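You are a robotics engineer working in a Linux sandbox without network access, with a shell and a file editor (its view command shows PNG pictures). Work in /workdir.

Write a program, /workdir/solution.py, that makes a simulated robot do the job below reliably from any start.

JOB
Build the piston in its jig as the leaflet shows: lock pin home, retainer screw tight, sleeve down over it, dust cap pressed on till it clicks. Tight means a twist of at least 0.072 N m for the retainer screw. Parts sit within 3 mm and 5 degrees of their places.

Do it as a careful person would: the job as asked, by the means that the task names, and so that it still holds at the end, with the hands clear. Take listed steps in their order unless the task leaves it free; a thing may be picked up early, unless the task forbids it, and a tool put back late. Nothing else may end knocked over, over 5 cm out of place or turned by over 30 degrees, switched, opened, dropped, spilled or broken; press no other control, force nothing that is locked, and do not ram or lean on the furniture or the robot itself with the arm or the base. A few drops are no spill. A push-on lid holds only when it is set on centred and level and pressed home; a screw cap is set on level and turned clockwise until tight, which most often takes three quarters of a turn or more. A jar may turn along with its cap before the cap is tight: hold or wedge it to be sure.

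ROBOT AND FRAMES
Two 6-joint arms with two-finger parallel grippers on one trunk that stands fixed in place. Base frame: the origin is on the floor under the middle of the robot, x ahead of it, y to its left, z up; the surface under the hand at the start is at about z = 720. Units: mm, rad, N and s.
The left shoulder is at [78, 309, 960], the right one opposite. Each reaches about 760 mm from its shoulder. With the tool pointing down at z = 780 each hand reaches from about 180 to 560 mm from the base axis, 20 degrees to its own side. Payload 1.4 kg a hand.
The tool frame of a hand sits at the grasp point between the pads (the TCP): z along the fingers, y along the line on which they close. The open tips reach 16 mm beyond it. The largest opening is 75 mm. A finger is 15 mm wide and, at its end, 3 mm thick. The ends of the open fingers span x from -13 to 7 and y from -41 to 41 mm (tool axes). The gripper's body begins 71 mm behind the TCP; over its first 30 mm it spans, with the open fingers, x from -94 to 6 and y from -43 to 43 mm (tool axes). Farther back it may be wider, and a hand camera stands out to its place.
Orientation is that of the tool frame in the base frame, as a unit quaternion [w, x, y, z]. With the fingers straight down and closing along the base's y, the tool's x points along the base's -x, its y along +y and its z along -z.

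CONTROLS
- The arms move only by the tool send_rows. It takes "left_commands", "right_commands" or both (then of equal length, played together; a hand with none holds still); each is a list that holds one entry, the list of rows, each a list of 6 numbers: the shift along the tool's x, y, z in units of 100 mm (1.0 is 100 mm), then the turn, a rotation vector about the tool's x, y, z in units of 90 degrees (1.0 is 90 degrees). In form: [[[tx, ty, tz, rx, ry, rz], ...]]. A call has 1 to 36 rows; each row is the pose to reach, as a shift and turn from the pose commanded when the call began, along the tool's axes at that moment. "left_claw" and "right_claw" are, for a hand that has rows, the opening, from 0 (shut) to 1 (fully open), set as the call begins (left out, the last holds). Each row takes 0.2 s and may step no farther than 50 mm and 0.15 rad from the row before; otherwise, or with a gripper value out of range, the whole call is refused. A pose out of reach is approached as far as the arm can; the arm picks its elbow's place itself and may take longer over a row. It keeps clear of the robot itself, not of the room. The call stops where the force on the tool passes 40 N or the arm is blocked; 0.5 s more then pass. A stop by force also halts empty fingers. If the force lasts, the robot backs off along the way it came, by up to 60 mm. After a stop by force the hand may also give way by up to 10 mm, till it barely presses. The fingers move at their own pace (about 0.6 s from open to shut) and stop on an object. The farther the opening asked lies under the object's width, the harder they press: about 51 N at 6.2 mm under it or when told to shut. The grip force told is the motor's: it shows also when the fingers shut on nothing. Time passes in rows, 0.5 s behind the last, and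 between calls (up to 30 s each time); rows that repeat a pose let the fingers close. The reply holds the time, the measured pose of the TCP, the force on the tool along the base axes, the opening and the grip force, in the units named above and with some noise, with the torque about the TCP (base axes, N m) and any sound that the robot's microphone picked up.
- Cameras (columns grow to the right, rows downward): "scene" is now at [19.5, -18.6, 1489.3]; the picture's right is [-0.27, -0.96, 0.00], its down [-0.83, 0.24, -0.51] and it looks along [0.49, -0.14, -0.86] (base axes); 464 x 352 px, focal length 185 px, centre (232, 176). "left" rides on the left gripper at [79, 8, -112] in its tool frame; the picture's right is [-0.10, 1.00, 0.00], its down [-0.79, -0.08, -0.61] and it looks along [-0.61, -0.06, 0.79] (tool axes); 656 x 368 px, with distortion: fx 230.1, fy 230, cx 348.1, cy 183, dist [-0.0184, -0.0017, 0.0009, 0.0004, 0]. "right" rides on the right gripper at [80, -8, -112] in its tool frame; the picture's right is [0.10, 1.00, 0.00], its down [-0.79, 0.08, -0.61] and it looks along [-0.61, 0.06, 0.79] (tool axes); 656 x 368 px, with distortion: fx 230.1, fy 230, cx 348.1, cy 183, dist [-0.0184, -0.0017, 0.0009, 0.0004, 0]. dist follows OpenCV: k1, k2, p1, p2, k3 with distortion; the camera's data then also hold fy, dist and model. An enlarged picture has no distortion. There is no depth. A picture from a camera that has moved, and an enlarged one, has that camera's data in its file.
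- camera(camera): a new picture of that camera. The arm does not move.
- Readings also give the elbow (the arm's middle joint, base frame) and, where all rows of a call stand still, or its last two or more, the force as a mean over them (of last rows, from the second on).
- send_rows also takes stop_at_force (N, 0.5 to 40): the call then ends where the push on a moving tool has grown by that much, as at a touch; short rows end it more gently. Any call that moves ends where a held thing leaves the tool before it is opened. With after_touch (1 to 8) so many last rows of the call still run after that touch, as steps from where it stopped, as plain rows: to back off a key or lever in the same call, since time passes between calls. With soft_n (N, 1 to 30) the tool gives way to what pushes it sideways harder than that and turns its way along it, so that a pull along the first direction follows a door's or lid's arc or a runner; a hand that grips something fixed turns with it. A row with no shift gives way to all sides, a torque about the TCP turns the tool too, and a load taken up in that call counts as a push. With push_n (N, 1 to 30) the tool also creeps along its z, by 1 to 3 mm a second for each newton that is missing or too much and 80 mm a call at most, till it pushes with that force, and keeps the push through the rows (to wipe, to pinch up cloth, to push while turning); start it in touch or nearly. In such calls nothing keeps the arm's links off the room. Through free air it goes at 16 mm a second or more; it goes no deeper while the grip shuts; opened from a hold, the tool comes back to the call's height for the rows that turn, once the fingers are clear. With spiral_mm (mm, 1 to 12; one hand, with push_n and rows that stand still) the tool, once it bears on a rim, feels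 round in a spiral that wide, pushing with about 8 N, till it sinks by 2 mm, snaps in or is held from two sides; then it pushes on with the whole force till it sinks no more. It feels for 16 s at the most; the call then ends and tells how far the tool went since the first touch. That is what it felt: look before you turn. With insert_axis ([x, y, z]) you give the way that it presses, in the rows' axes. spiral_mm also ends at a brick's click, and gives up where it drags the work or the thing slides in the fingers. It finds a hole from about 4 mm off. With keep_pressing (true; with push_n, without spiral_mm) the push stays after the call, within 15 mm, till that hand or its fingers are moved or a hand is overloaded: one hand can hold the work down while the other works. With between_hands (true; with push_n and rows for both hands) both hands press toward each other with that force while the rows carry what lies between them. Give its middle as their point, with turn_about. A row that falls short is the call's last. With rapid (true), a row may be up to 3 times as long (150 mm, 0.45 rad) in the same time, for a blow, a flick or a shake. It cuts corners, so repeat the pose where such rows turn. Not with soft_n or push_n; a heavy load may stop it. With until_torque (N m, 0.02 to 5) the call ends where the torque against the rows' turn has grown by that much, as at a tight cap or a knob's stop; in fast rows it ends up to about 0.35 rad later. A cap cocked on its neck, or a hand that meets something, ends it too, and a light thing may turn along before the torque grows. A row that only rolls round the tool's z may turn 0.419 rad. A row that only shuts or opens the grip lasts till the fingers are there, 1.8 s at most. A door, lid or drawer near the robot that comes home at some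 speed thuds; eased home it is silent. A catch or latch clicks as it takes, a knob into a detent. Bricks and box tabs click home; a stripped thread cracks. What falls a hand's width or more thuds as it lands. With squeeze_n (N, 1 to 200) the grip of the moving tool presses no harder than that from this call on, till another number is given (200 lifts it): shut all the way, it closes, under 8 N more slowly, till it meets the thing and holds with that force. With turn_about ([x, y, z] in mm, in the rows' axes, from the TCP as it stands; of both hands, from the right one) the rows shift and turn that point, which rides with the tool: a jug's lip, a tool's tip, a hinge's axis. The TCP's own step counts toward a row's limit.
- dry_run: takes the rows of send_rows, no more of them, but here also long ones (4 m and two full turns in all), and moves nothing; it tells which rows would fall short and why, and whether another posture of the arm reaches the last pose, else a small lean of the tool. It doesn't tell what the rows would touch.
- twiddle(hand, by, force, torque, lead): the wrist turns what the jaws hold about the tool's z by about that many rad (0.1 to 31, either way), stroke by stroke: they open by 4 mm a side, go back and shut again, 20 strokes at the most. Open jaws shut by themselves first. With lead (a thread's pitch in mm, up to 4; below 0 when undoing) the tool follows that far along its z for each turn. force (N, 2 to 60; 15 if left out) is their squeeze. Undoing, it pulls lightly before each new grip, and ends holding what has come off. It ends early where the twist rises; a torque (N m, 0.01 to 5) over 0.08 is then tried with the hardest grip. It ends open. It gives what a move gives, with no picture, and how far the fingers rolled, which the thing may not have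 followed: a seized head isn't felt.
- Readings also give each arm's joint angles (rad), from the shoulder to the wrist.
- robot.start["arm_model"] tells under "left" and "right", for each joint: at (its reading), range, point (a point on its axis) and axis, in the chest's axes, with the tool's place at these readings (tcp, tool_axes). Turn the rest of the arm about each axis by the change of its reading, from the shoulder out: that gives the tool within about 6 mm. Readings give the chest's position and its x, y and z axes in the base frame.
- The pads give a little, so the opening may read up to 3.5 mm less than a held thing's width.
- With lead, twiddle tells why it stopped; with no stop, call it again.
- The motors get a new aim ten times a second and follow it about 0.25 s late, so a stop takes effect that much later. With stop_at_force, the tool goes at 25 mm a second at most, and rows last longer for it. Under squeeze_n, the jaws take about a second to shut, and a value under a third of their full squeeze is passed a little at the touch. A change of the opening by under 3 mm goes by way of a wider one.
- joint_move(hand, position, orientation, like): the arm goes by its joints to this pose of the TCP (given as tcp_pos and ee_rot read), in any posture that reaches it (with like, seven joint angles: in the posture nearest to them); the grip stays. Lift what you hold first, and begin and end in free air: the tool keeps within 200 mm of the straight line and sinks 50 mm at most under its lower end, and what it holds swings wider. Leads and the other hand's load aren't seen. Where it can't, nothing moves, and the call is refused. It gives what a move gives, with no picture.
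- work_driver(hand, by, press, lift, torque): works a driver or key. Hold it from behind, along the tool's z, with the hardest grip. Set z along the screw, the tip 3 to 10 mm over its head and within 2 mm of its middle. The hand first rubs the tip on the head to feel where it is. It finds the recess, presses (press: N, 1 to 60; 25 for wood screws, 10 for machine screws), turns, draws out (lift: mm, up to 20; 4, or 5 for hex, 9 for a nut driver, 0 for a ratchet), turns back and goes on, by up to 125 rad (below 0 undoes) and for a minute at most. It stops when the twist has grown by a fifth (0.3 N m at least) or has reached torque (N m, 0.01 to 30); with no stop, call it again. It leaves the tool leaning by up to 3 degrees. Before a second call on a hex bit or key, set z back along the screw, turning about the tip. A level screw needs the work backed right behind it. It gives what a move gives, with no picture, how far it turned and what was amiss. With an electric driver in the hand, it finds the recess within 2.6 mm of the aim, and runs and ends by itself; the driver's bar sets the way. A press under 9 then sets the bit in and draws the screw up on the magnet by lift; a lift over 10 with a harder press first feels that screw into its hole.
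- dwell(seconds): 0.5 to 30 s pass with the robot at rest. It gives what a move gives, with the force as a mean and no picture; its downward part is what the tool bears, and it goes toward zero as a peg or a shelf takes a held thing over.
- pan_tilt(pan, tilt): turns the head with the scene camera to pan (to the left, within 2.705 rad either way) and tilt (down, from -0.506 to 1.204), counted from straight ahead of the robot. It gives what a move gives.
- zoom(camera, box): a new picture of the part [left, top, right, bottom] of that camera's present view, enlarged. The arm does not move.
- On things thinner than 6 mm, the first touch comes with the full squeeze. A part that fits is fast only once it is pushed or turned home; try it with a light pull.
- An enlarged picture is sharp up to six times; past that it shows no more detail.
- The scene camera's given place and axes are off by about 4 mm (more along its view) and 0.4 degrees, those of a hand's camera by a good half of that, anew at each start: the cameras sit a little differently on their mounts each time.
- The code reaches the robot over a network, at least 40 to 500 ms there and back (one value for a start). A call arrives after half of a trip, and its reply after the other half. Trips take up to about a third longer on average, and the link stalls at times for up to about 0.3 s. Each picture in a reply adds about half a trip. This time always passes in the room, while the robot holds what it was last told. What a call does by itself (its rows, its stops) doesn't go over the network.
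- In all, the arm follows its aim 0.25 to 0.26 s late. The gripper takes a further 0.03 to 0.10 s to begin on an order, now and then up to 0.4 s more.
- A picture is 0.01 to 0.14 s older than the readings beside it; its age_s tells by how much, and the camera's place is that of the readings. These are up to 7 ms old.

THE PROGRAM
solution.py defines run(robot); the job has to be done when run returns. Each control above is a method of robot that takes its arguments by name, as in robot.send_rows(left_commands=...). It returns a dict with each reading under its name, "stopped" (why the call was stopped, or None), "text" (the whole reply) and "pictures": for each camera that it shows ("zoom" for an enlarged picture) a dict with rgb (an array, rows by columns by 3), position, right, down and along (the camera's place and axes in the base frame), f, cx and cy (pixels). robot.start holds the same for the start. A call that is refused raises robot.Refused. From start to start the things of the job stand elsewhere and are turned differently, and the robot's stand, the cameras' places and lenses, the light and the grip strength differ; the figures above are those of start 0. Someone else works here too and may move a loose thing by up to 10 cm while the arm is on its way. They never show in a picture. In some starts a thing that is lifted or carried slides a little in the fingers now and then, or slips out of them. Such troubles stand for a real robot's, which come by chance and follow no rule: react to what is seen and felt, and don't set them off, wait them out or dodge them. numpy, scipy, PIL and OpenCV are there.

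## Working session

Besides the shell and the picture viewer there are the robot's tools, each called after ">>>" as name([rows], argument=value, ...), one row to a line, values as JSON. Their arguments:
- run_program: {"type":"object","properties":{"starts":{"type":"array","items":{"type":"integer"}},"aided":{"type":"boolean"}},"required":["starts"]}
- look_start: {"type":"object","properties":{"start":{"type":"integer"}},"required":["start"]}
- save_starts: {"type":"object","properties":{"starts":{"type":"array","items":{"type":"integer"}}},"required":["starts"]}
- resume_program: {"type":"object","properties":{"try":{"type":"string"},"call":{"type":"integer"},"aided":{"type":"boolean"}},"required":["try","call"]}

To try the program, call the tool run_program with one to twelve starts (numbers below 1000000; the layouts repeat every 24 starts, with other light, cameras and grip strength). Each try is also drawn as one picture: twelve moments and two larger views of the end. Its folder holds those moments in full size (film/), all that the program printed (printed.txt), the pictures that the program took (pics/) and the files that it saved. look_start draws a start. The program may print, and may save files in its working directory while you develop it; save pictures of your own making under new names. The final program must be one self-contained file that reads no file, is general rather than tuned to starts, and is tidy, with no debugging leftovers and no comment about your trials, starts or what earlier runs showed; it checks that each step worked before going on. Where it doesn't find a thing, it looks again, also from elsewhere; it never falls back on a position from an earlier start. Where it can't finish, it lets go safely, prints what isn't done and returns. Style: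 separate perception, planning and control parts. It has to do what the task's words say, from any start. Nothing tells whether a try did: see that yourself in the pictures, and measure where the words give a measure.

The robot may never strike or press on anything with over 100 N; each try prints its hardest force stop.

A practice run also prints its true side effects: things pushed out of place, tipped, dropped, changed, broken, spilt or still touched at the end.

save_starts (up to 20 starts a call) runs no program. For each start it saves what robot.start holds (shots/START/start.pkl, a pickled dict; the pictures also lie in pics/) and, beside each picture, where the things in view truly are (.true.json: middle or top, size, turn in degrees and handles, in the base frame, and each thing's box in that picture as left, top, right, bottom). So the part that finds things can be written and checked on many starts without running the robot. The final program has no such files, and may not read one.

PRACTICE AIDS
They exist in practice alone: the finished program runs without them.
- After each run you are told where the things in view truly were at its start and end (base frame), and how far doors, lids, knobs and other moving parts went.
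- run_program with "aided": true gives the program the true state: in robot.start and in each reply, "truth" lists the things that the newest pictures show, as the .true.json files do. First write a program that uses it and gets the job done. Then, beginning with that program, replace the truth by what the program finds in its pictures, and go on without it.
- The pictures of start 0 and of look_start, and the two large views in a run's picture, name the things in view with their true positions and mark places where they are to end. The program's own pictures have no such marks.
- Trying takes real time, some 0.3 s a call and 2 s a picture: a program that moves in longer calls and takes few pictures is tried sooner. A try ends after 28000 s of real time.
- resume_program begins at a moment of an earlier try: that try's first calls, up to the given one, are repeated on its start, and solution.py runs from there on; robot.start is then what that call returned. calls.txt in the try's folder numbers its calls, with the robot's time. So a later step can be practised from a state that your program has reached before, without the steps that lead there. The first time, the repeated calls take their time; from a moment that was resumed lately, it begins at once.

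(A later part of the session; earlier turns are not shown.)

```bash
cd /workdir; cat src/00_head.py src/10_geometry.py src/20_shapes.py src/21_things.py
```

```text
"""Builds the sleeved piston in its jig, in the order of the leaflet.

The file has five parts: geometry, models, perception, planning and control; the job itself comes last.
Lengths are in mm and angles in rad. The world frame is the base frame, set true on the jig.
"""
import functools
import itertools

import cv2
import numpy as np
from scipy.sparse.csgraph import dijkstra
from scipy.spatial import ConvexHull
from scipy.spatial.transform import Rotation


class Trouble(Exception):
    """A step did not work and may be tried again."""
# ======================================================================================================
# Geometry
# ======================================================================================================

X, Y, Z = np.eye(3)
CROSS = np.array([np.cross(np.eye(3), axis).ravel() for axis in (X, Y, Z)])
DEG = np.pi / 180
norm = np.linalg.norm


def unit(v):
    v = np.asarray(v, float)
    return v / np.maximum(norm(v, axis=-1, keepdims=True), 1e-12)


def wrap(angle):
    return (angle + np.pi) % (2 * np.pi) - np.pi


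def bearing(v):
    return np.arctan2(v[..., 1], v[..., 0])


def rotation(vector):
    vector = np.asarray(vector, float)
    angle = norm(vector, axis=-1)[..., None, None]
    K = (unit(vector) @ CROSS).reshape(vector.shape[:-1] + (3, 3))
    return np.eye(3) + np.sin(angle) * K + (1 - np.cos(angle)) * K @ K


def rotation_vector(R):
    return Rotation.from_matrix(R.reshape(-1, 3, 3)).as_rotvec().reshape(R.shape[:-1])


def frame(R=np.eye(3), p=(0, 0, 0)):
    """A pose, or a stack of poses, as 4 x 4 matrices."""
    R, p = np.asarray(R, float), np.asarray(p, float)
    T = np.zeros(np.broadcast_shapes(R.shape[:-2], p.shape[:-1]) + (4, 4))
    T[..., :3, :3], T[..., :3, 3], T[..., 3, 3] = R, p, 1
    return T


def shift(p):
    return frame(p=p)


def spin(axis, angle):
    return frame(rotation(np.multiply.outer(angle, axis)))


def inv(T):
    R = np.swapaxes(T[..., :3, :3], -1, -2)
    return frame(R, -(R @ T[..., :3, 3:])[..., 0])


def place(T, points):
    """The points, given in the frame T, in the frame that T is given in."""
    points = np.asarray(points, float)
    origin = T[..., :3, 3] if points.ndim == 1 else T[..., None, :3, 3]
    return points @ np.swapaxes(T[..., :3, :3], -1, -2) + origin


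def twist(x):
    x = np.asarray(x, float)
    return frame(rotation(x[..., 3:]), x[..., :3])


def untwist(T):
    return np.concatenate([T[..., :3, 3], rotation_vector(T[..., :3, :3])], -1)


def adjoint(T):
    """Carries a small twist from the frame T into the frame that T is given in."""
    R = T[:3, :3]
    return np.block([[R, np.cross(T[:3, 3], R.T).T], [np.zeros((3, 3)), R]])


def turn_between(a, b):
    axis = np.cross(a, b)
    return rotation(unit(axis) * np.arctan2(norm(axis), np.dot(a, b)))


def angle_between(a, b):
    return np.arccos(np.clip(np.sum(unit(a) * unit(b), -1), -1, 1))


def between(A, B, count):
    """Poses on the straight way from A to B, both included."""
    t = np.linspace(0, 1, count + 1)[:, None]
    turn = rotation_vector(B[:3, :3] @ A[:3, :3].T)
    return frame(rotation(t * turn) @ A[:3, :3], A[:3, 3] + t * (B[:3, 3] - A[:3, 3]))


DOWN = spin(Y, np.pi)


def leaning(heading, tilt):
    """A tool with level jaws: straight down, then leaned by tilt toward heading, away from its camera."""
    return spin(Z, heading) @ spin(Y, -np.asarray(tilt)) @ DOWN


def grid(*axes):
    """All combinations of the values, one array for each axis."""
    return [a.ravel() for a in np.meshgrid(*axes, indexing="ij")]
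# ======================================================================================================
# Models
# ======================================================================================================

HERE = np.eye(4)
ALONG_X = spin(Y, np.pi / 2)


def ring(radius, z, count, arc=(0, 2 * np.pi)):
    a = arc[0] + (arc[1] - arc[0]) * (np.arange(count) + 0.5) / count
    return np.c_[radius * np.cos(a), radius * np.sin(a), np.full(count, z)]


def spaced(a, b, gap):
    count = max(2, round(norm(np.subtract(b, a)) / gap))
    return np.linspace(a, b, 2 * count + 1)[1::2]


class Hull:
    """A convex body that blocks the view."""

    def __init__(self, corners, shrink=0.35):
        self.corners = np.asarray(corners, float)
        planes = np.unique(ConvexHull(self.corners).equations.round(5), axis=0)
        self.normals, self.offsets = planes[:, :3], planes[:, 3] + shrink

    def hides(self, eye, points):
        a, b = self.normals @ eye + self.offsets, points @ self.normals.T + self.offsets
        t = a / np.where(abs(a - b) < 1e-9, 1e-9, a - b)
        enters, leaves = np.where((a > 0) & (b <= 0), t, 0).max(1), np.where((a <= 0) & (b > 0), t, 1).min(1)
        return (enters < leaves) & ~((a > 0) & (b > 0)).any(1)


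class Prism:
    """A box whose upright edges are rounded, up to a cylinder; it is what the hands keep clear of."""

    def __init__(self, pose, half, corner=0.0):
        self.pose, self.half, self.corner = pose, np.asarray(half, float), corner

    def moved(self, T):
        return Prism(T @ self.pose, self.half, self.corner)

    def distance(self, points):
        out = abs((points - self.pose[:3, 3]) @ self.pose[:3, :3]) - self.half + [self.corner, self.corner, 0]
        side = norm(np.maximum(out[..., :2], 0), axis=-1) + np.minimum(out[..., :2].max(-1), 0) - self.corner
        return np.hypot(np.maximum(side, 0), np.maximum(out[..., 2], 0)) + np.minimum(np.maximum(side, out[..., 2]), 0)


class Shape:
    """The edges, coloured surfaces and solid bodies of a thing, in its own frame."""

    def __init__(self, gap=2.0):
        self.gap = gap
        self.edge_rows = np.zeros((0, 7))
        self.spots, self.spot_colours = np.zeros((0, 3)), []
        self.skin = np.zeros((0, 3))
        self.walls, self.hulls, self.prisms = [], [], []

    def edge(self, points, ways, weight):
        if weight:
            self.edge_rows = np.vstack([self.edge_rows, np.c_[points, ways, np.full(len(points), weight)]])

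    def line(self, a, b, weight=1.0):
        points = spaced(a, b, self.gap)
        self.edge(points, np.tile(unit(np.subtract(b, a)), (len(points), 1)), weight)

    def circle(self, radius, z, weight=1.0, T=HERE, arc=(0, 2 * np.pi)):
        points = ring(radius, z, max(10, round(radius * (arc[1] - arc[0]) / self.gap)), arc)
        self.edge(place(T, points), unit(np.cross(Z, points)) @ T[:3, :3].T, weight)

    def paint(self, colour, points):
        if colour:
            self.spots = np.vstack([self.spots, points])
            self.spot_colours += [colour] * len(points)

    def drum(self, radius, bottom, top, colour=None, rims=(1, 1), T=HERE, bore=0.0, opaque=True):
        self.circle(radius, bottom, rims[0], T)
        self.circle(radius, top, rims[1], T)
        self.walls.append((radius, spaced(bottom, top, self.gap), T))
        rims = np.vstack([ring(radius, bottom, 24), ring(radius, top, 24)])
        if opaque:
            self.hulls.append(Hull(place(T, rims)))
        self.prisms.append(Prism(T @ shift((bottom + top) / 2 * Z), [radius, radius, (top - bottom) / 2], radius))
        count = max(6, round(radius / self.gap))
        side = np.vstack([ring(radius, z, count) for z in spaced(bottom, top, 5 * self.gap)])
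        ends = [ring(r, z, count) for r in spaced(bore, radius, 5 * self.gap) for z in (bottom, top)]
        self.paint(colour, place(T, np.vstack([side] + ends * opaque)))
        self.skin = np.vstack([self.skin, place(T, np.vstack([rims[::2], side[::2]]))])

    def block(self, low, high, colour=None, corner=0.0, weights=(1, 1, 1)):
        """weights: of the lower, the upright and the upper edges."""
        low, high = np.array(low, float), np.array(high, float)
        corners = np.array(list(itertools.product(*zip(low, high))))
        for a, b in itertools.combinations(corners, 2):
            if np.count_nonzero(a - b) == 1:
                trim = unit(b - a) * max(corner, 1) * (a[2] == b[2])
                self.line(a + trim, b - trim, weights[1 if a[2] != b[2] else 0 if a[2] == low[2] else 2])
        self.hulls.append(Hull(corners))
        self.prisms.append(Prism(shift((low + high) / 2), (high - low) / 2, corner))
        steps = np.array(list(itertools.product([0, 0.2, 0.5, 0.8, 1], repeat=3)))
        self.paint(colour, low + steps[(steps % 1 == 0).sum(1) == 1] * (high - low))
        self.skin = np.vstack([self.skin, low + steps[(steps % 1 == 0).sum(1) > 1] * (high - low)])

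    def edges(self, eye):
        """Rows of point, direction and weight, with the outlines of the round bodies as seen from eye."""
        rows = [self.edge_rows]
        for radius, heights, T in self.walls:
            local = (eye - T[:3, 3]) @ T[:3, :3]
            away = max(np.hypot(local[0], local[1]), 1e-6)
            for a in bearing(local) + np.array([-1, 1]) * np.arccos(min(1, radius / away)):
                points = place(T, [radius * np.cos(a), radius * np.sin(a), 0]) + heights[:, None] * T[:3, 2]
                rows.append(np.c_[points, np.tile(np.r_[T[:3, 2], away > 1.05 * radius], (len(points), 1))])
        return np.vstack(rows)

    def hides(self, eye, points):
        hidden = np.zeros(len(points), bool)
        for hull in self.hulls:
            hidden |= hull.hides(eye, points)
        return hidden
TABLE = 720.0
PEDESTALS = {"seal": -25.0, "retainer": 55.0}


def jig_shape():
    """From the foot of the post; the pin's hole faces -x and the slot runs along y."""
    s = Shape(3.0)
    s.block([-62.5, -65.5, 0], [50.6, 65.5, 10.1], "orange", 6, (0.3, 0, 1))
    s.block([-30.84, -34.96, 10.1], [30.84, 34.96, 57.7], "blue")
    for x in (-59.8, -48):
        s.line([x, -33, 10.1], [x, 33, 10.1])
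    for y in (-33, 33):
        s.line([-59.8, y, 10.1], [-48, y, 10.1])
    for radius in (9.17, 5.36):
        s.circle(radius, -30.84, 1.5, shift(33.5 * Z) @ ALONG_X)
    s.drum(23.75, 57.7, 80, rims=(0, 0))
    for middle, z in itertools.product((0, np.pi), (57.7, 80)):
        s.circle(23.75, z, arc=(middle - 1.15, middle + 1.15))
    for x in (-7.74, 7.74):
        s.line([x, -19, 80], [x, 19, 80])
    return s


def rod_shape(disc=23.55, thick=7.0, boss=8.4, top=11.9, drop=46.4, eye=19.6, half=6.1, race=13.2, hub=8.2,
              bore=6.0, wide=9.9, narrow=5.7, bend=8.0, web=4.1, tap=2.9):
    """From the underside of the disc, z toward the boss, x along the eye's bore."""
    s = Shape()
    s.drum(disc, 0, thick, "metal", bore=8)
    s.drum(boss, thick, top, rims=(0.5, 1))
    s.circle(tap, top)
    E = shift(-drop * Z) @ ALONG_X
    s.drum(eye, -half, half, "metal", T=E, bore=6)
    for x in (-half, half):
        for radius, weight in ((race, 1), (hub, 1), (bore, 0.5)):
            s.circle(radius, x, weight, E)
    side = [(wide, 0), (wide, -bend), (narrow, 18.5 - drop)]
    for x, y in itertools.product((-web, web), (-1, 1)):
        for (y0, z0), (y1, z1) in zip(side, side[1:]):
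            s.line([x, y * y0, z0], [x, y * y1, z1])
    s.hulls.append(Hull([[x, y * w, z] for x in (-web, web) for y in (-1, 1) for w, z in side]))
    s.prisms.append(Prism(shift(-14 * Z), [web, wide, 14]))
    return s


def pin_shape(shaft=5.15, length=57.0, point=4.15, knob=11.25, back=23.3, chamfer=1.5, face=10.0):
    """From the knob's shoulder, z toward the point."""
    s = Shape(1.6)
    s.drum(shaft, 0, length - 1.2, "metal", rims=(0.5, 0))
    s.circle(point, length)
    s.drum(knob, chamfer - back, -chamfer, "red", rims=(0.6, 0.6))
    s.circle(face, -back)
    s.circle(face, 0)
    return s


def seal_shape(outer=24.3, inner=22.75, height=6.9, hole=9.2, floor=2.35, foot=24.3):
    s = Shape()
    s.drum(outer, 0, height, "brown", rims=(0, 1), opaque=False)
    s.circle(foot, 0)
    s.circle(inner, height, 0.5)
    s.circle(hole, floor)
    s.hulls.append(Hull(np.vstack([ring(outer, 0, 24), ring(outer, floor, 24)])))
    s.paint("brown", np.vstack([ring(r, floor, 16) for r in (13, 19)]))
    return s


def retainer_shape(radius=22.1, low=0.65, high=7.25, top=7.8, groove=12.95, hole=3.75):
    s = Shape()
    s.drum(radius, low, high, "grey", bore=5)
    s.circle(groove, top, 0.7)
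    s.circle(hole, top, 2)
    return s


def screw_shape(shank=2.42, length=11.4, head=4.4, rim=3.0, crown=3.64, top=3.95, recess=2.8):
    """From the underside of the head, z toward the recess."""
    s = Shape(0.7)
    s.drum(shank, -length, 0, "metal", rims=(1, 0))
    s.drum(head, 0, rim, "metal")
    s.circle(crown, top, 0.5)
    s.circle(recess, top, 0.5)
    return s


def sleeve_shape(body=27.8, flange=29.6, height=52.2, under=48.7, mouth=27.1):
    s = Shape(2.5)
    s.drum(body, 0, under, "dark", rims=(1, 0), bore=25)
    s.drum(flange, under, height, rims=(0.5, 1))
    s.circle(mouth, height)
    return s


def cap_shape(brim=29.9, under=4.8, upper=6.4, knob=10.9, shoulder=17.2, crown=9.35, top=19.0, plug=24.5):
    s = Shape()
    s.drum(plug, 0, under, rims=(0.5, 0))
    s.drum(brim, under, upper, "red", bore=10)
    s.drum(knob, upper, shoulder, "red", rims=(0.5, 0.7))
    s.circle(crown, top, 0.5)
    return s


def board_shape(long=95.0, wide=45.0, thick=12.0):
    s = Shape(5.0)
    s.block([-long, -wide, 0], [long, wide, thick], "white", 6, (0.3, 0, 1))
    s.prisms += [Prism(shift([x, 0, 16]), [17, 17, 5], 17) for x in PEDESTALS.values()]
    return s


def stand_shape(deep=35.0, wide=52.5, height=70.0):
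    """The block that holds the driver."""
    s = Shape(4.0)
    s.block([-deep, -wide, 0], [deep, wide, height], "dark", weights=(1, 0.6, 1))
    return s


def fork_shape(half=36.0, thick=5.5, post=17.2, height=75.0):
    s = Shape(4.0)
    s.block([-half, -half, 0], [half, half, thick], "dark", 2, (1, 0, 0.6))
    s.drum(post, thick, height, "dark", rims=(0.3, 0.6))
    return s


def rest_shape(long=41.0, wide=22.0, thick=3.0):
    s = Shape(4.0)
    s.block([-long, -wide, 0], [long, wide, thick], "dark", 2, (1, 0, 0.6))
    s.prisms.append(Prism(shift(8 * Z), [long - 5, 14, 8]))
    return s


def driver_shape(deep=21.0, wide=21.0, low=99.5, top=208.0, fillet=7.3, panel=12.6, panel_low=114.3, panel_top=177.6,
                 nose=14.1, chin=82.1, neck=74.0, collar=6.8, bit=3.2, taper=6.0):
    """From the point of the bit, z up the body; the way bar runs along x."""
    s = Shape(2.5)
    inner = np.array(list(itertools.product((fillet - deep, deep - fillet), (fillet - wide, wide - fillet),
                                            (low + fillet, top - fillet))))
    ball = unit(list(itertools.product((0, 0.45, 1), repeat=3))[1:]) * fillet
    s.hulls.append(Hull(np.vstack([c + ball * np.sign(c - inner.mean(0)) for c in inner]), 0.1))
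    for a, b in itertools.combinations(inner, 2):
        if np.count_nonzero(a - b) == 1:
            s.walls.append((fillet, spaced(0, norm(b - a), s.gap), frame(turn_between(Z, unit(b - a)), a)))
    s.prisms += [Prism(shift((low + top) / 2 * Z), [deep, wide, (top - low) / 2], fillet),
                 Prism(shift(90 * Z), [27, 4, 5])]
    s.paint("yellow", [[x * deep, y, z] for x in (-1, 1) for y in (-12, 0, 12) for z in spaced(low, top, 15)])
    s.paint("yellow", [[x, y * wide, z] for x in (-15, 15) for y in (-1, 1) for z in spaced(low, top, 15)])
    s.skin = np.array([[x * deep, y * wide, z] for x in (-1, 1) for y in (-1, 1) for z in np.linspace(low, top, 6)])
    for y in (-wide, wide):
        corners = [[-panel, y, panel_low], [panel, y, panel_low], [panel, y, panel_top], [-panel, y, panel_top]]
        for a, b in zip(corners, np.roll(corners, 1, 0)):
            s.line(a, b, 1.5)
    s.drum(nose, chin, low, rims=(0.3, 0))
    s.hulls.append(Hull(np.vstack([ring(nose, chin, 16), ring(collar, neck, 16)])))
    s.circle(collar, neck, 0.5)
    s.drum(bit, taper, neck, rims=(0, 0))
    s.skin = np.vstack([s.skin, [0, 0, 0]])
    return s


@functools.lru_cache(None)
def hand_shape(opening):
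    """The fingers and the gripper's body in the tool's frame; the fingers' straight side faces the hand's camera."""
    s = Shape(1.5)
    front, back, tip, knee = 6.6, -5.8, 16.0, -10.7
    for side in (-1, 1):
        def at(x, out, z):
            return [x, side * (opening / 2 + out), z]

        s.line(at(front, 0.3, tip), at(front, 2.3, tip), 3)
        s.line(at(front - 1.5, 0, tip), at(back + 1, 0, tip), 2)
        s.line(at(back - 2, 0, tip - 2), at(-45, 1, -33))
        s.line(at(front, 2.8, tip - 1), at(front, 7.5, knee))
        s.line(at(front, 7.5, knee), at(front, 19.9, -40))
        end = ((front, tip, 2.6), (back, tip, 2.6), (-28, knee, 3), (front, knee, 7.5))
        root = ((front, knee, 7.5), (-28, knee, 3), (-80, -62, 12), (front, -40, 19.9), (front, -71, 27))
        s.hulls.append(Hull([at(x, out, z) for x, z, wide in end for out in (0, wide)]))
        s.hulls.append(Hull([at(x, out, z) for x, z, wide in root for out in (1, wide)]))
    s.hulls.append(Hull(list(itertools.product((-94, 6), (-43, 43), (-71, -101)))))
    s.skin = s.edge_rows[:, :3]
    return s
```

```bash
cd /workdir; cat src/22_kinematics.py src/23_parts.py src/24_arm_model.py
```

```text
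class Kinematics:
    """One arm as its motors know it. Angles count from the posture with the upper arm up and the tool down."""

    JOINTS = [0, 1, 3, 4, 5, 6]
    REST = np.array([0, 0, 1, 1, 1, 0]) * np.pi / 2
    AXES = np.array([Z, Y, Y, Y, X, Z])

    def __init__(self, model, chest):
        at, span, points, axes = (np.array(model[k])[self.JOINTS] for k in ("at", "range", "point", "axis"))
        T = chest
        for i in range(6):
            axis, point = unit(axes[i]), points[i].copy()
            axes[i], points[i] = T[:3, :3] @ axis, place(T, point)
            T = T @ shift(point) @ spin(axis, self.REST[i] - at[i]) @ shift(-point)
        self.sign = np.sign(np.sum(axes * self.AXES, 1))
        self.low, self.high = np.sort(self.sign[:, None] * (span - self.REST[:, None]), 1).T
        wrist = np.array([points[5, 0], 0, points[4, 2]])
        self.base = points[0] * [1, 1, 0]
        self.links = np.diff([self.base, *points[1:4], wrist], axis=0) * [1, 0, 1]
        self.reach = (place(T, model["tcp"]) - wrist) * [-1, 0, -1]

    def from_readings(self, joints):
        return self.sign * (np.array(joints)[self.JOINTS] - self.REST)

    def to_readings(self, q):
        return np.insert(self.sign * q + self.REST, 2, 0).tolist()

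    def chain(self, q):
        """The tool's pose, and each joint's axis and a point on it; q may be a stack of postures."""
        q = np.asarray(q, float)
        R, p = np.eye(3), self.base + np.zeros(q.shape[:-1] + (3,))
        axes, points = [], []
        for i in range(6):
            R = R @ rotation(q[..., i, None] * self.AXES[i])
            axes.append(R @ self.AXES[i])
            points.append(p)
            if i < 4:
                p = p + R @ self.links[i]
        R = R @ DOWN[:3, :3]
        return frame(R, p + R @ self.reach), np.stack(axes, -2), np.stack(points, -2)

    def pose(self, q):
        return self.chain(q)[0]

    def jacobian(self, q, point=(0, 0, 0)):
        """Shift of a point of the tool and turn of the tool (rows) for a turn of each joint (columns)."""
        T, axes, points = self.chain(q)
        return np.vstack([np.cross(axes, place(T, point) - points).T, axes.T])

    def solve(self, T):
        """The posture for a pose or for a stack of poses; NaN where the arm is too short."""
        R = T[..., :3, :3]
        wrist = T[..., :3, 3] - R @ self.reach - self.base
        swing = bearing(wrist)
        R = rotation(-swing[..., None] * Z) @ R @ DOWN[:3, :3]
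        pitch = np.arctan2(R[..., 0, 2], R[..., 2, 2])
        yaw, roll = -np.arcsin(np.clip(R[..., 1, 2], -1, 1)), np.arctan2(R[..., 1, 0], R[..., 1, 1])
        shoulder, upper, fore, neck = self.links[:, 2] + 1j * self.links[:, 0]
        span = wrist[..., 2] + 1j * norm(wrist[..., :2], axis=-1) - shoulder - neck * np.exp(1j * pitch)
        cosine = (abs(span) ** 2 - abs(upper) ** 2 - abs(fore) ** 2) / (2 * abs(upper * fore))
        elbow = np.arccos(np.where(abs(cosine) < 1, cosine, np.nan)) - np.angle(fore / upper)
        with np.errstate(invalid="ignore"):
            lift = np.angle(span / (upper + fore * np.exp(1j * elbow)))
        return np.stack([swing, lift, elbow, wrap(pitch - lift - elbow), yaw, roll], -1)

    def slack(self, q):
        """How far a posture keeps from the joints' ends, from a stretched elbow and from a locked wrist."""
        low = np.maximum(self.low, [-2.2, -9, -1.2, -9, -1.35, -9])
        high = np.minimum(self.high, [2.2, 9, 9, 9, 1.35, 9])
        return np.nan_to_num(np.minimum(q - low, high - q).min(-1), nan=-1)

    def nearest(self, q, T, weights=(12, 12, 12, 1200, 1200, 1200), trust=1500):
        """Joint angles refined by a reading of the tool's pose, which is finer than their own."""
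        A, weights = self.pose(q), np.array(weights)
        miss = np.r_[T[:3, 3] - A[:3, 3], rotation_vector(T[:3, :3] @ A[:3, :3].T)] * weights
        J = self.jacobian(q) * weights[:, None]
        return q + np.linalg.solve(J.T @ J + np.eye(6) * trust ** 2, J.T @ miss)
class Kind:
    """What is known beforehand of a thing: its shape, its telling colour and the ways it can lie on the table."""

    def __init__(self, shape, colour, rests=(HERE,), turns=1, least=0.3):
        self.shape, self.colour, self.rests, self.least = shape, colour, rests, least
        self.turns = turns
        low, high = shape.skin.min(0), shape.skin.max(0)
        self.middle = (low + high) / 2
        self.stable = [rest for rest in rests if place(rest, shape.skin)[:, 2].min() < 2][:2]
        self.radius = norm(shape.skin - self.middle, axis=1).max()

    def lying(self, rest, spot, headings):
        """Poses of the thing in that rest, with its middle over the spot."""
        middle = place(rest, self.middle) * [1, 1, 0]
        return shift([spot[0], spot[1], TABLE]) @ spin(Z, np.asarray(headings, float)) @ shift(-middle) @ rest

    def headings(self, rest):
        """The headings that have to be tried to find it in that rest; turns is its symmetry, 0 for a round thing."""
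        if abs(rest[2, 2]) < 0.99:
            return np.arange(24) * np.pi / 12
        return np.arange(-180, 180, 8 * self.turns) * DEG / self.turns if self.turns else np.zeros(1)


def on_side(height, rise, roll=0.0):
    return shift(height * Z) @ spin(Y, (90 - rise) * DEG) @ spin(Z, roll * DEG)


KINDS = {
    "jig": Kind(jig_shape(), "orange", least=0.4),
    "stand": Kind(stand_shape(), "dark", turns=2),
    "driver": Kind(driver_shape(), "yellow", [shift(18 * Z)], turns=2, least=0.2),
    "board": Kind(board_shape(), "white", turns=2),
    "fork": Kind(fork_shape(), "dark", turns=4),
    "rest": Kind(rest_shape(), "dark", turns=2),
    "cap": Kind(cap_shape(), "red", turns=0),
    "sleeve": Kind(sleeve_shape(), "dark", turns=0, least=0.22),
    "seal": Kind(seal_shape(), "brown", [shift(22 * Z), HERE], turns=0),
    "retainer": Kind(retainer_shape(), "grey", [shift(21 * Z), HERE], turns=0),
    "pin": Kind(pin_shape(), "red", [on_side(11.2, -6)], turns=0, least=0.2),
    "rod": Kind(rod_shape(), "metal", [on_side(23.5, 4.5, 90), on_side(22.8, 15), on_side(23.2, 9, 45),
                                       on_side(23.2, 9, -45)], turns=2, least=0.2),
    "screw": Kind(screw_shape(), "metal", [shift(11.7 * Z), on_side(4.35, 10)], turns=0, least=0.15),
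}


CORNERS = np.array([[-5.8, 0, 16], [6.6, 0, 16]])


def by_corner(low, tilts=range(-20, 51, 5)):
    """Grasps from above on an upright round thing, with the fingers' lowest corner at the height low."""
    tilts = np.array(tilts) * DEG
    aside = np.maximum(0.5, 6.2 * (1 - abs(tilts) / (45 * DEG))) * np.where(tilts < 0, 1, -1)
    corner = CORNERS[(tilts >= 0).astype(int)]
    return shift(np.outer(aside, X) + low * Z) @ leaning(0, tilts) @ shift(-corner)


def by_pad(height, pad, tilts):
    """Grasps that put a point of the pads on the thing's axis at that height."""
    return shift(height * Z) @ leaning(0, np.array(tilts) * DEG) @ shift(-np.array(pad, float))


def by_ends(height, away):
    """Grasps with the jaws along the thing's axis and the fingertips so far away from it."""
    return shift(height * Z) @ spin(X, np.array([-90, 90]) * DEG) @ shift([-0.4, 0, -16 - away])


def by_tips(height, facing):
    """Poses of shut fingers whose foremost corner bears on the middle of a thing's end."""
    tilt, roll = grid(np.arange(0, 61, 10) * DEG, np.arange(0, 360, 30) * DEG)
    turned = spin(Y, tilt) @ spin(Z, roll)
    corners = np.array(list(itertools.product((-5.3, 6.1), (-2, 2), [16])))
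    weights = np.exp(2 * place(turned, corners)[..., 2])
    return shift(height * Z) @ facing @ turned @ shift(-weights @ corners / weights.sum(1, keepdims=True))


class Hold:
    """One way to hold a part: the tool's poses in the part's frame, turned about its axis; alike ones share a key."""

    def __init__(self, width, grasps, turns=range(0, 360, 10), round_part=True, seats=True, leeway=3.0):
        self.width, self.seats, self.leeway = width, seats, leeway
        index, turns = grid(np.arange(len(grasps)), np.array(turns))
        self.grasps = spin(Z, turns * DEG) @ grasps[index]
        self.alike = index * 360 + (0 if round_part else turns % 180)

    def least_alike(self, cost):
        """For each grasp, the least cost among the grasps that differ from it only by the part's symmetry."""
        least = np.empty_like(cost)
        for key in np.unique(self.alike):
            least[..., self.alike == key] = cost[..., self.alike == key].min(-1, keepdims=True)
        return least


class Part:
    """How a thing is held, and how it goes into its seat on the thing named on.

    tip is the point that goes in first, entry how far before the seat that happens, short how far before the seat
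    the fingers let go, tolerance how exactly the tip has to be aimed (mm, degrees), and force how hard it may be pushed.
    ledge is the height over the seat of what lies under the fingertips, and back the place of the end that is pushed.
    """

    def __init__(self, name, holds, on, seat, tip, entry, short=0.0, tolerance=(0.5, 1.0), force=4.0, squeeze=200,
                 ledge=-99.0, back=None):
        self.name, self.holds, self.on, self.seat = name, holds, on, seat
        self.tip, self.entry, self.short, self.tolerance = tip * Z, entry, short, np.multiply(tolerance, [1, DEG])
        self.force, self.squeeze, self.ledge = force, squeeze, ledge
        self.slack = 1.5 + entry / 30
        self.inward = Z if tip > 0 else -Z
        self.shown = (back or 0.0) * Z
        self.push = back and Hold(0.0, by_tips(back, HERE if tip > 0 else DOWN), range(0, 360, 20))

    def before(self, seat, distance):
        return seat @ shift(-distance * self.inward)

    def let_go_at(self, grip):
        """How far before the seat the fingers have to let go, with the part held like that."""
        return max(self.short, self.ledge + 0.5 - place(inv(grip), CORNERS)[:, 2].min())


ALL_ROUND = range(-180, 180, 10)
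SIDEWAYS = [*range(-140, -44, 10), *range(49, 141, 7)]
ROD_HOLDS = [Hold(47.1, by_pad(3.5, (1, 0, 9), [*range(-130, -39, 10), *range(0, 137, 8)]), round_part=False),
             Hold(12.2, by_pad(-46.4, (0, 0, 4), ALL_ROUND), (90, 270), False, False),
             Hold(39.2, by_pad(-46.4, (0.5, 0, 11), ALL_ROUND), (0, 180), False, False),
             Hold(7.1, by_ends(3.55, 12), round_part=False, seats=False)]
PIN_HOLDS = [Hold(22.5, by_pad(-13.5, (0.5, 0, 10.5), SIDEWAYS)), Hold(23.3, by_ends(-11.65, 5.8), seats=False)]
SCREW_HOLDS = [Hold(8.8, by_corner(-2.0), leeway=1.4)]
TURNING = by_corner(0.0, range(10, 56, 5))
DRIVER_HOLDS = [Hold(42.0, by_pad(150, (-4, 0, -4), range(20, 76, 5)))]
PARTS = {part.name: part for part in (
    Part("rod", ROD_HOLDS, "jig", shift(80 * Z), -66.0, 66.0, short=4.0, tolerance=(0.8, 0.7), force=8),
    Part("pin", PIN_HOLDS, "jig", shift([-30.84, 0, 33.5]) @ ALONG_X, 57.0, 57.0, short=22.0, force=6, back=-23.3),
    Part("seal", [Hold(48.6, by_corner(1.0), leeway=1.7)], "rod", shift(7.0 * Z), 0.0, 4.9, tolerance=(0.45, 1.0), squeeze=25),
    Part("retainer", [Hold(44.2, by_corner(3.0), leeway=1.3)], "seal", shift(2.35 * Z), 0.0, 4.55, tolerance=(0.45, 1.0), squeeze=25,
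         ledge=4.55),
    Part("screw", SCREW_HOLDS, "retainer", shift(7.8 * Z), -11.4, 11.4, short=6.0, squeeze=25, ledge=0.0),
    Part("driver", DRIVER_HOLDS, "screw", shift(1.5 * Z), 0.0, 2.5, tolerance=(0.4, 1.0)),
    Part("sleeve", [Hold(59.2, by_corner(38.0))], "jig", shift(57.7 * Z), 0.0, 36.4, tolerance=(0.45, 0.7), force=20),
    Part("cap", [Hold(21.8, by_corner(9.0), leeway=2.0)], "sleeve", shift(47.4 * Z), 0.0, 4.8, tolerance=(0.6, 1.0), back=19.0),
)}


class Bench:
    """Where the things are believed to be."""

    def __init__(self):
        self.poses = {}
        self.shapes = {name: kind.shape for name, kind in KINDS.items()}

    def add(self, name, shape, T):
        self.shapes[name], self.poses[name] = shape, T

    def middle(self, name):
        return place(self.poses[name], KINDS[name].middle)

    def things(self, but=()):
        return [(self.shapes[name], T) for name, T in self.poses.items() if name not in but]

    def prisms(self, but=()):
        return [prism.moved(T) for shape, T in self.things(but) for prism in shape.prisms]

    def turn_board(self):
        """The board looks alike from both ends; what stands on its pedestals tells them apart."""
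        for name, x in PEDESTALS.items():
            if name in self.poses and "board" in self.poses:
                if norm(place(inv(self.poses["board"]), self.poses[name][:3, 3]) - [-x, 0, 22]) < 8:
                    self.poses["board"] = self.poses["board"] @ spin(Z, np.pi)
def hand_balls(opening):
    """Balls (x, y, z, radius) that cover a hand, in the tool's frame; the fingertips are covered closely."""
    balls = [[x, y, -88, 26] for x in (-76, -44, -12) for y in (-26, 26)]
    balls += [[-44, 0, z, 36] for z in (-115, -145)] + [[86, 0, -120, 26], [48, 0, -124, 16], [18, 0, -128, 16]]
    for side in (-1, 1):
        finger = [[x, 1.3, 14.7, 1.3] for x in (5.3, -0.5, -5.5)] + [[x, 1.9, 9, 1.9] for x in (4.7, -3, -10.5)]
        finger += [[x, 2.6, 2, 2.6] for x in (4, -6, -15)] + [[x, 3.5, -7, 3.5] for x in (3, -9, -21)]
        finger += [[x, 5.5, -18, 5.5] for x in (1, -14, -28)] + [[x, 8, -33, 8] for x in (-1, -19, -37)]
        finger += [[x, 14, -55, 14] for x in (-6, -29, -52)] + [[-73, 14, -60, 13]] + [[-87, y, -59, 9.5] for y in (7, 21)]
        balls += [[x, side * (opening / 2 + y), z, r] for x, y, z, r in finger]
    return np.array(balls, float)


class ArmModel:
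    """Where an arm truly is for given readings. Its errors are learned from the hand's pictures of the jig."""

    SLACK = np.array([0.15, 0.08, 0, 0, 0.09, 0.09]) * DEG
    SAG = np.array([0, 0, 0, 1, 1, 1]) * 5.8e-3 * DEG
    SPREAD = np.r_[np.array([1, 1, 1.2, 2.5, 2.5, 2.5]) * DEG, [15] * 3, [DEG] * 3, [2] * 3, [0.5 * DEG] * 3]
    SCATTER = np.array([0.06, 0.06, 0.06, 0.1, 0.1, 0.1]) * DEG
    WEIGHT_AT = np.array([-35.0, 0, -110])

    def __init__(self, kinematics, mount):
        self.kinematics, self.mount = kinematics, mount
        self.errors = np.zeros(18)
        self.trim = np.zeros(6)
        self.sights = []

    def chain(self, q, errors=None):
        """The true pose of the tool, and each joint's axis and a point on it."""
        errors = self.errors + np.r_[self.trim, np.zeros(12)] if errors is None else errors
        T, axes, points = self.kinematics.chain(q)
        lever = np.sum(axes * np.cross(Z, place(T, self.WEIGHT_AT)[..., None, :] - points), -1)
        T, axes, points = self.kinematics.chain(q + errors[:6] + self.SAG * lever)
        base = shift(400 * X + 800 * Z) @ twist(errors[6:12]) @ shift(-400 * X - 800 * Z)
        return base @ T @ twist(errors[12:]), axes, place(base, points)

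    def tool(self, q):
        return self.chain(q)[0]

    def solve(self, T, rounds=3):
        """The posture that truly brings the tool to a pose, or to each of a stack of poses; NaN if out of reach."""
        q = self.kinematics.solve(T)
        guess = np.where(np.isnan(q), [0, 1, -1, -0.5, 0, 0], q)
        for _ in range(rounds):
            q = self.kinematics.solve(T @ inv(self.tool(guess)) @ self.kinematics.pose(guess))
            guess = np.where(np.isnan(q), guess, q)
        return q

    def balls(self, q, opening, extra=np.zeros((0, 4))):
        """Centres and radii of the balls that cover the arm, its hand and what that holds."""
        T, axes, points = self.chain(q)
        shoulder, elbow, wrist, neck = (points[..., i, :] for i in (1, 2, 3, 4))
        bend = elbow + 60 * unit(np.cross(wrist - elbow, axes[..., 2, :]))
        arm = [(shoulder + t * (elbow - shoulder), 58) for t in (0.3, 0.65, 1)]
        arm += [(bend + t * (wrist - bend), r) for t, r in ((0.15, 60), (0.4, 45), (0.6, 42), (0.8, 42), (1, 45))]
        arm += [(neck, 45), (neck + 55 * axes[..., 4, :], 48)]
        hand = np.vstack([hand_balls(opening), extra])
        centres = np.concatenate([np.stack([c for c, _ in arm], -2), place(T, hand[:, :3])], -2)
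        return centres, np.r_[[r for _, r in arm], hand[:, 3]]

    def motion(self, q, point):
        """Shift of a point of the room that rides with the tool, and the tool's turn, for a turn of each joint."""
        return self.kinematics.jacobian(q, place(inv(self.tool(q)), point))

    def doubt(self, q, point, scale=1.0):
        """Covariance of that shift and turn, as the joints' play leaves it."""
        J = self.motion(q, point) * self.SCATTER
        return (J @ J.T + np.diag([0.15] * 3 + [0.0003] * 3) ** 2) * scale ** 2

    def learn(self, q, camera, jig, information):
        """Takes in a camera pose that was measured on the jig, with the information on the jig's apparent pose."""
        covariance = np.linalg.inv(information + 1e-4 * np.eye(6)) + self.doubt(q, jig[:3, 3])
        self.sights.append((q, inv(camera) @ jig, np.linalg.cholesky(np.linalg.inv(covariance)).T))
        postures, seen, roots = (np.array(column) for column in zip(*self.sights))

        def misses(errors):
            off = untwist(inv(jig) @ self.chain(postures, errors)[0] @ self.mount @ seen)
            return (roots @ off[..., None])[..., 0]

        weights = np.ones((len(postures), 1))
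        for _ in range(5):
            miss = misses(self.errors)
            J = np.array([((misses(self.errors + 1e-3 * step) - miss) * weights).ravel() for step in np.diag(self.SPREAD)]).T * 1e3
            pull = J.T @ (miss * weights).ravel() + self.errors / self.SPREAD
            self.errors = self.errors - self.SPREAD * np.linalg.solve(J.T @ J + np.eye(18), pull)
            weights = (1 + (misses(self.errors) ** 2).mean(1, keepdims=True) / 6) ** -0.5
        self.trim = np.zeros(6)
        return np.sqrt((misses(self.errors) ** 2).mean(1))

    def set_true(self, q, T):
        """Trims the joints' errors so that this posture gives that pose of the tool."""
        for _ in range(2):
            A = self.tool(q)
            miss = np.r_[T[:3, 3] - A[:3, 3], rotation_vector(T[:3, :3] @ A[:3, :3].T)]
            weights = np.repeat([10, 500], 3)
            J = self.kinematics.jacobian(q) * weights[:, None]
            self.trim = self.trim + np.linalg.solve(J.T @ J + 1e4 * np.eye(6), J.T @ (miss * weights))
```

```bash
cd /workdir; cat src/30_vision.py src/31_find.py
```

```text
# ======================================================================================================
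# Perception
# ======================================================================================================

# colour: typical RGB, spread of the hue, spread of the brightness (both on a log scale)
COLOURS = {
    "mat": ((51, 83, 63), 0.09, 0.8),
    "orange": ((135, 72, 40), 0.2, 0.6),
    "blue": ((52, 60, 78), 0.12, 0.7),
    "red": ((145, 25, 30), 0.3, 0.7),
    "brown": ((72, 48, 30), 0.15, 0.6),
    "yellow": ((165, 125, 12), 0.3, 0.7),
    "white": ((165, 163, 160), 0.1, 0.3),
    "grey": ((120, 121, 121), 0.1, 0.45),
    "dark": ((44, 46, 46), 0.1, 0.5),
}
WAYS = 12
CHANNEL = {name: WAYS + i for i, name in enumerate([*COLOURS, "metal"])}


def log_colour(rgb):
    level = np.log(np.asarray(rgb, np.float32) + 25)
    brightness = level.mean(-1, keepdims=True)
    return brightness, level - brightness


def likeness(rgb, colour):
    """How much each pixel looks like that colour, from 0 to 1."""
    if colour == "metal":
        return 1 - likeness(rgb, "mat") - np.minimum(likeness(rgb, "red"), 1 - likeness(rgb, "mat"))
    typical, hue_spread, spread = COLOURS[colour]
    (brightness, hue), (level, shade) = log_colour(rgb), log_colour(typical)
    return np.exp(-0.5 * (((hue - shade) ** 2).sum(-1) / hue_spread ** 2 + ((brightness - level)[..., 0] / spread) ** 2))


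class View:
    """An undistorted picture and the pose of its camera (x right, y down, z ahead)."""

    def __init__(self, rgb, focal, centre, pose):
        self.rgb, self.focal, self.centre, self.pose = rgb, focal, np.array(centre) - 0.5, pose
        self.size = np.array(rgb.shape[1::-1])
        brightness, hue = log_colour(cv2.GaussianBlur(rgb.astype(np.float32), (0, 0), 0.9))
        self.image = np.ascontiguousarray(brightness + 2 * hue)
        self.screens = []
        self.maps = {}

    @property
    def eye(self):
        return self.pose[:3, 3]

    def pixels(self, local):
        return self.centre + self.focal * local[..., :2] / np.maximum(local[..., 2:], 1)

    def project(self, points):
        return self.pixels((points - self.eye) @ self.pose[:3, :3])

    def inside(self, uv, border=2):
        return ((uv > border) & (uv < self.size - 1 - border)).all(-1)

    def depth(self, points):
        return (points - self.eye) @ self.pose[:3, 2]

    def ray(self, uv):
        flat = (np.asarray(uv, float) - self.centre) / self.focal
        return unit(flat @ self.pose[:3, :2].T + self.pose[:3, 2])

    def at_height(self, uv, z):
        ray = self.ray(uv)
        return self.eye + ray * (z - self.eye[2]) / np.minimum(ray[..., 2:], -0.02)

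    def around(self, point, radius):
        """The part of the picture that shows a ball; None if it is out of sight."""
        uv, half = self.project(point), radius * self.focal / max(self.depth(point), radius)
        low, high = np.maximum(uv - half, 0).astype(int), np.minimum(uv + half, self.size).astype(int)
        if self.depth(point) < 30 or (high - low).min() < 16:
            return None
        part = View(self.rgb[low[1]:high[1], low[0]:high[0]], self.focal, self.centre + 0.5 - low, self.pose)
        part.screens = [(shape, T) for shape, T in self.screens if part.silhouette([(shape, T)], 4).any()]
        return part

    def screened(self, points, but=None):
        hidden = np.zeros(len(points), bool)
        for shape, T in self.screens:
            if shape is not but:
                back = inv(T)
                hidden |= shape.hides(place(back, self.eye), place(back, points))
        return hidden

    def silhouette(self, things, scale=1):
        mask = np.zeros(np.round(self.size[::-1] / scale).astype(int), np.uint8)
        for shape, T in things:
            for hull in shape.hulls:
                corners = place(T, hull.corners)
                if self.depth(corners).min() > 5:
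                    outline = np.clip(self.project(corners) / scale, -9999, 9999).round().astype(np.int32)
                    cv2.fillConvexPoly(mask, cv2.convexHull(outline), 1)
        return mask

    def outline(self, shape, T):
        """The edge points of a shape that face the camera: point, pixel, normal, weight, and whether in sight."""
        M = inv(self.pose) @ T
        eye = inv(M)[:3, 3]
        rows = shape.edges(eye)
        local = place(M, rows[:, :3])
        uv = self.pixels(local)
        run = self.pixels(local + 0.1 * rows[:, 3:6] @ M[:3, :3].T) - uv
        keep = (rows[:, 6] > 0) & (local[:, 2] > 20) & (norm(run, axis=1) * local[:, 2] / self.focal > 0.02)
        keep &= ~shape.hides(eye, rows[:, :3])
        points, uv = rows[keep, :3], uv[keep]
        in_sight = self.inside(uv) & ~self.screened(place(T, points), shape)
        return points, uv, unit(run[keep, ::-1]) * [-1, 1], rows[keep, 6], in_sight

    def spots(self, shape, T):
        """The pixels and colours of the coloured surfaces that are in sight."""
        points = place(T, shape.spots)
        uv = self.project(points)
        keep = ~shape.hides(place(inv(T), self.eye), shape.spots) & self.inside(uv) & ~self.screened(points, shape)
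        return uv[keep], np.array(shape.spot_colours, str)[keep]

    def seek(self, uv, normals, reach):
        """For each pixel: how far along its normal the likeliest edge lies, and how strong it is."""
        steps = np.arange(-np.ceil(reach) - 2, np.ceil(reach) + 2.1, 0.5)
        profile = 0
        for aside in (-1.5, 0, 1.5):
            at = (uv + aside * normals[:, ::-1] * [1, -1])[:, None] + steps[:, None] * normals[:, None]
            profile += cv2.remap(self.image, at.astype(np.float32), None, cv2.INTER_LINEAR, None, cv2.BORDER_REPLICATE)
        slope = norm(profile[:, 2:] - profile[:, :-2], axis=2) / 3
        before, middle, after, steps = slope[:, :-2], slope[:, 1:-1], slope[:, 2:], steps[2:-2]
        merit = np.sqrt(np.minimum(middle, 0.25)) * np.exp(-(steps / reach) ** 2) * (middle >= after) * (middle > before)
        best = np.arange(len(uv)), merit.argmax(1)
        a, b, c = before[best], middle[best], after[best]
        between_steps = np.clip(0.5 * (a - c) / np.minimum(a - 2 * b + c, -1e-9), -0.5, 0.5)
        return steps[best[1]] + 0.5 * between_steps, b * (merit[best] > 0)

    def evidence(self, scale):
        """Coarse maps, one for edges of each direction and one for each colour."""
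        if scale not in self.maps:
            size = tuple(np.round(self.size / scale).astype(int))
            image, rgb = (cv2.resize(a, size, interpolation=cv2.INTER_AREA) for a in (self.image, self.rgb))
            gx, gy = cv2.Sobel(image, -1, 1, 0) / 8, cv2.Sobel(image, -1, 0, 1) / 8
            xx, yy, xy = (gx * gx).sum(2), (gy * gy).sum(2), (gx * gy).sum(2)
            maps = []
            for a in np.arange(WAYS) * np.pi / WAYS:
                across = np.maximum(np.cos(a) ** 2 * xx + np.sin(a) ** 2 * yy + np.sin(2 * a) * xy, 0)
                clean = np.maximum(np.sqrt(across) - np.sqrt(np.maximum(xx + yy - across, 0)), 0)
                maps.append(cv2.dilate(np.float32(clean / (clean + 0.04)), np.ones((2, 2), np.uint8)))
            self.maps[scale] = np.array(maps + [likeness(rgb, colour) for colour in CHANNEL], np.float32)
        return self.maps[scale]


def slide(view, shape, poses, reach, level=False, spare=()):
    """Slides each pose across the picture by up to reach mm to where it matches best; the best come first.

    With level, a pose keeps its height. The silhouettes of the things in spare count for little.
    """
    middle = shape.skin.mean(0)
    density = view.focal / max(np.median(view.depth(place(poses, middle))), 30)
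    scale = int(np.clip(round(density * shape.gap * 0.8), 1, 8))
    span = int(np.ceil(min(reach * density / scale, 60)))
    maps = view.evidence(scale)
    if spare:
        maps = maps * (1 - 0.8 * cv2.dilate(view.silhouette(spare, scale), np.ones((3, 3)))).astype(np.float32)
    pad = 2 * span + 1
    maps = np.pad(maps, ((0, 0), (pad, pad), (pad, pad)), constant_values=0.15)
    windows = np.lib.stride_tricks.sliding_window_view(maps, (pad, pad), (1, 2))
    found = []
    for T in poses:
        _, uv, normals, weights, in_sight = view.outline(shape, T)
        spots, colours = view.spots(shape, T)
        if in_sight.sum() < 10:
            continue
        unseen = weights[~in_sight].sum() / weights.sum()
        some = np.flatnonzero(in_sight)[::1 + in_sight.sum() // 160]
        channels = np.r_[np.round(bearing(normals[some]) * WAYS / np.pi) % WAYS, [CHANNEL[c] for c in colours]]
        shares = np.r_[weights[some] / weights[some].sum(), np.full(len(spots), 0.35 / max(len(spots), 1))]
        cells = np.round((np.vstack([uv[some], spots]) + 0.5) / scale).astype(int) + span + 1
        scores = np.tensordot(shares.astype(np.float32), windows[channels.astype(int), cells[:, 1], cells[:, 0]], 1)
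        centre = place(T, middle)
        pixel = view.project(centre) + (np.array(np.unravel_index(scores.argmax(), scores.shape)[::-1]) - span) * scale
        goal = view.at_height(pixel, centre[2]) if level else view.eye + view.ray(pixel) * norm(centre - view.eye)
        found.append((scores.max() * (1 - 0.4 * unseen), shift(goal - centre) @ T))
    return [T for _, T in sorted(found, key=lambda item: -item[0])]


def belief(T, shifts, turns, middle=(0, 0, 0), axes=HERE):
    """What is known of a pose, as the information on its twist, from its spreads along and about the given axes."""
    to_axes = adjoint(frame(axes[:3, :3].T @ T[:3, :3]) @ shift(-np.asarray(middle)))
    return to_axes.T @ np.diag(np.r_[shifts * np.ones(3), turns * np.ones(3)] ** -2.0) @ to_axes


NEAR, WIDE = (8, 6, 4, 3, 2.5, 2), (14, 11, 8, 6, 4, 3, 2.5, 2)


class Fit:
    """A shape drawn onto the edges of one or more views: its pose, how well it matches, and how sure that is."""

    def __init__(self, views, shape, T, prior, reaches=NEAR, anchor=None):
        anchor = T if anchor is None else anchor
        self.information = np.zeros((6, 6))
        for reach in reaches:
            matches = [m for m in (self.match(view, shape, T, reach) for view in views) if m]
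            for _ in range(2):
                terms = [self.normal_equations(T, reach, *m) for m in matches]
                self.information = sum((t[0] for t in terms), np.zeros((6, 6)))
                pull = sum(t[1] for t in terms) - prior @ untwist(inv(anchor) @ T)
                T = T @ twist(np.linalg.solve(self.information + prior, pull))
        self.pose = T
        verdicts = np.array([self.judge(view, shape, T) for view in views])
        (self.edges, self.colour, self.seen), self.worst = verdicts.mean(0), verdicts[:, 0].min()
        self.score = self.edges * (0.4 + 0.6 * self.colour) * (0.6 + 0.4 * self.seen)

    @staticmethod
    def match(view, shape, T, reach):
        points, uv, normals, weights, ok = view.outline(shape, T)
        if ok.sum() >= 5:
            offsets, strength = view.seek(uv[ok], normals[ok], reach)
            weights = weights[ok] * strength / (strength + 0.04)
            return view, points[ok], uv[ok] + offsets[:, None] * normals[ok], normals[ok], weights

    @staticmethod
    def normal_equations(T, reach, view, points, pixels, normals, weights):
        M = inv(view.pose) @ T
        local = place(M, points)
        miss = ((pixels - view.pixels(local)) * normals).sum(1)
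        lever = np.c_[normals, -(normals * local[:, :2]).sum(1) / local[:, 2]] * view.focal / local[:, 2:] @ M[:3, :3]
        J = np.c_[lever, np.cross(points, lever)]
        weights = 0.25 * weights / (1 + (miss / (0.35 * reach)) ** 2) ** 2
        return J.T @ (J * weights[:, None]), J.T @ (weights * miss)

    @staticmethod
    def judge(view, shape, T):
        """The share of edges that are there, of colours that are right, and of the outline that is in sight."""
        _, uv, normals, weights, ok = view.outline(shape, T)
        if ok.sum() < 10:
            return 0, 0, 0
        offsets, strength = view.seek(uv[ok], normals[ok], 2.5)
        slack = np.clip(0.2 * view.focal / view.depth(T[:3, 3]), 0.7, 1.5)
        edges = np.average(strength / (strength + 0.02) * np.exp(-0.5 * (offsets / slack) ** 2), weights=weights[ok])
        spots, colours = view.spots(shape, T)
        rgb = view.rgb[tuple(spots.round().astype(int).T[::-1])]
        right = [np.minimum(1, 2 * likeness(rgb[colours == c], c)).sum() for c in set(colours)]
        return edges, (sum(right) + 0.5) / (len(spots) + 1), weights[ok].sum() / weights.sum()
AREA = np.array([[190, -560], [770, 450]])


def coloured_spots(view, kind, spare):
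    """Spots on the table where the thing's colour shows outside the things in spare, the richest first."""
    mask = np.uint8(likeness(cv2.GaussianBlur(view.rgb, (0, 0), 0.7), kind.colour) > (0.75 if kind.colour == "metal" else 0.5))
    mask &= 1 - cv2.dilate(view.silhouette(spare), np.ones((5, 5)))
    mask = cv2.morphologyEx(mask, cv2.MORPH_OPEN, np.ones((2, 2)))
    if kind.colour == "metal":
        _, labels, sizes, centres = cv2.connectedComponentsWithStats(mask)
        across = np.maximum(sizes[:, 2], sizes[:, 3]) * view.depth(view.at_height(centres, TABLE)) / view.focal
        mask &= (across < 2 * kind.radius + 90)[labels]
    height = TABLE + place(kind.rests[0], kind.middle)[2]
    points = view.at_height(np.argwhere(mask)[:, ::-1], height)
    points = points[((points[:, :2] > AREA[0]) & (points[:, :2] < AREA[1])).all(1)]
    areas = (view.depth(points) / view.focal) ** 2
    spots = []
    while len(points) and len(spots) < 12:
        cells = np.unique(points[:, :2] // kind.radius, axis=0, return_inverse=True)[1]
        spot = points[cells == np.bincount(cells, areas).argmax()].mean(0)
        for _ in range(3):
            near = norm(points - spot, axis=1) < 1.1 * kind.radius
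            spot = points[near].mean(0)
        if areas[near].sum() > 0.08 * kind.radius ** 2:
            spots.append(spot)
        points, areas = points[~near], areas[~near]
    return spots


def settle_on(view, kind, poses, reach, spare=(), height=1.5):
    """The best fit of a thing that lies near one of the poses, or None."""
    middle = place(poses[0], kind.middle)
    view = view.around(middle, kind.radius + reach + 10)
    best = None
    if view is not None:
        for T in slide(view, kind.shape, poses, reach, True, spare)[:4]:
            lean = 0.012 if abs(T[2, 2]) > 0.99 else 0.12
            prior = belief(T, np.array([8, 8, height]), np.array([lean, lean, 0.15]), kind.middle)
            fit = Fit([view], kind.shape, T, prior, WIDE if view.focal > 3 * view.depth(middle) else NEAR)
            if best is None or fit.score > best.score:
                best = fit
    return best


def stands_free(view, shape, T):
    """The share of a thing's surroundings in the picture that is bare mat or a known thing."""
    own = view.silhouette([(shape, T)])
    around = cv2.dilate(own, np.ones((15, 15))) > cv2.dilate(own, np.ones((7, 7)))
    known = cv2.dilate(view.silhouette(view.screens), np.ones((7, 7)))[around]
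    return np.mean((likeness(view.rgb[around], "mat") > 0.3) | (known > 0)) if around.any() else 0


def find(view, kind, spare, rests=None):
    """The places in a view where a thing may lie, as fits, the likeliest first."""
    fits = []
    for spot in coloured_spots(view, kind, spare):
        for rest in rests or kind.rests:
            fit = settle_on(view, kind, kind.lying(rest, spot, kind.headings(rest)), max(8, 0.7 * kind.radius), spare)
            if fit:
                fit.score *= min(1, 0.1 + 1.2 * stands_free(view, kind.shape, fit.pose))
                fits.append(fit)
        if fits and max(f.score for f in fits) > 0.58 and kind.radius > 20:
            break
    distinct = []
    for fit in sorted(fits, key=lambda f: -f.score):
        middle = place(fit.pose, kind.middle)
        if fit.score > kind.least and all(norm(middle - place(f.pose, kind.middle)) > 15 for f in distinct):
            distinct.append(fit)
    return distinct


def find_leaflet(view):
    """The leaflet as a block that leans on its lower edge, and its pose; None if it is not in the picture."""
    brightness, hue = log_colour(view.rgb)
    paper = np.uint8((brightness[..., 0] > np.log(115)) & (norm(hue, axis=2) < 0.2))
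    table = np.zeros_like(paper)
    corners = np.array([[x, y, TABLE] for x, y in ((550, -560), (850, -560), (850, 520), (550, 520))])
    cv2.fillConvexPoly(table, view.project(corners).round().astype(np.int32), 1)
    paper = cv2.morphologyEx(paper & table, cv2.MORPH_CLOSE, np.ones((5, 5)))
    for outline in sorted(cv2.findContours(paper, cv2.RETR_EXTERNAL, cv2.CHAIN_APPROX_NONE)[0], key=cv2.contourArea)[:-5:-1]:
        corners = view.at_height(cv2.approxPolyDP(cv2.convexHull(outline), 4, True)[:, 0], TABLE)
        for a, b in sorted(zip(corners, np.roll(corners, 1, 0)), key=lambda side: side[0][0] + side[1][0]):
            if abs(a[1] - b[1]) > max(220, 2 * abs(a[0] - b[0])):
                half = norm(a - b) / 2 + 10
                shape = Shape(30)
                shape.block([-6, -half, -5], [40, half, 300])
                heading = bearing(np.cross((a - b) * np.sign(a[1] - b[1]), Z))
                return shape, shift((a + b) / 2) @ spin(Z, heading) @ spin(Y, 0.1)
    return None
```

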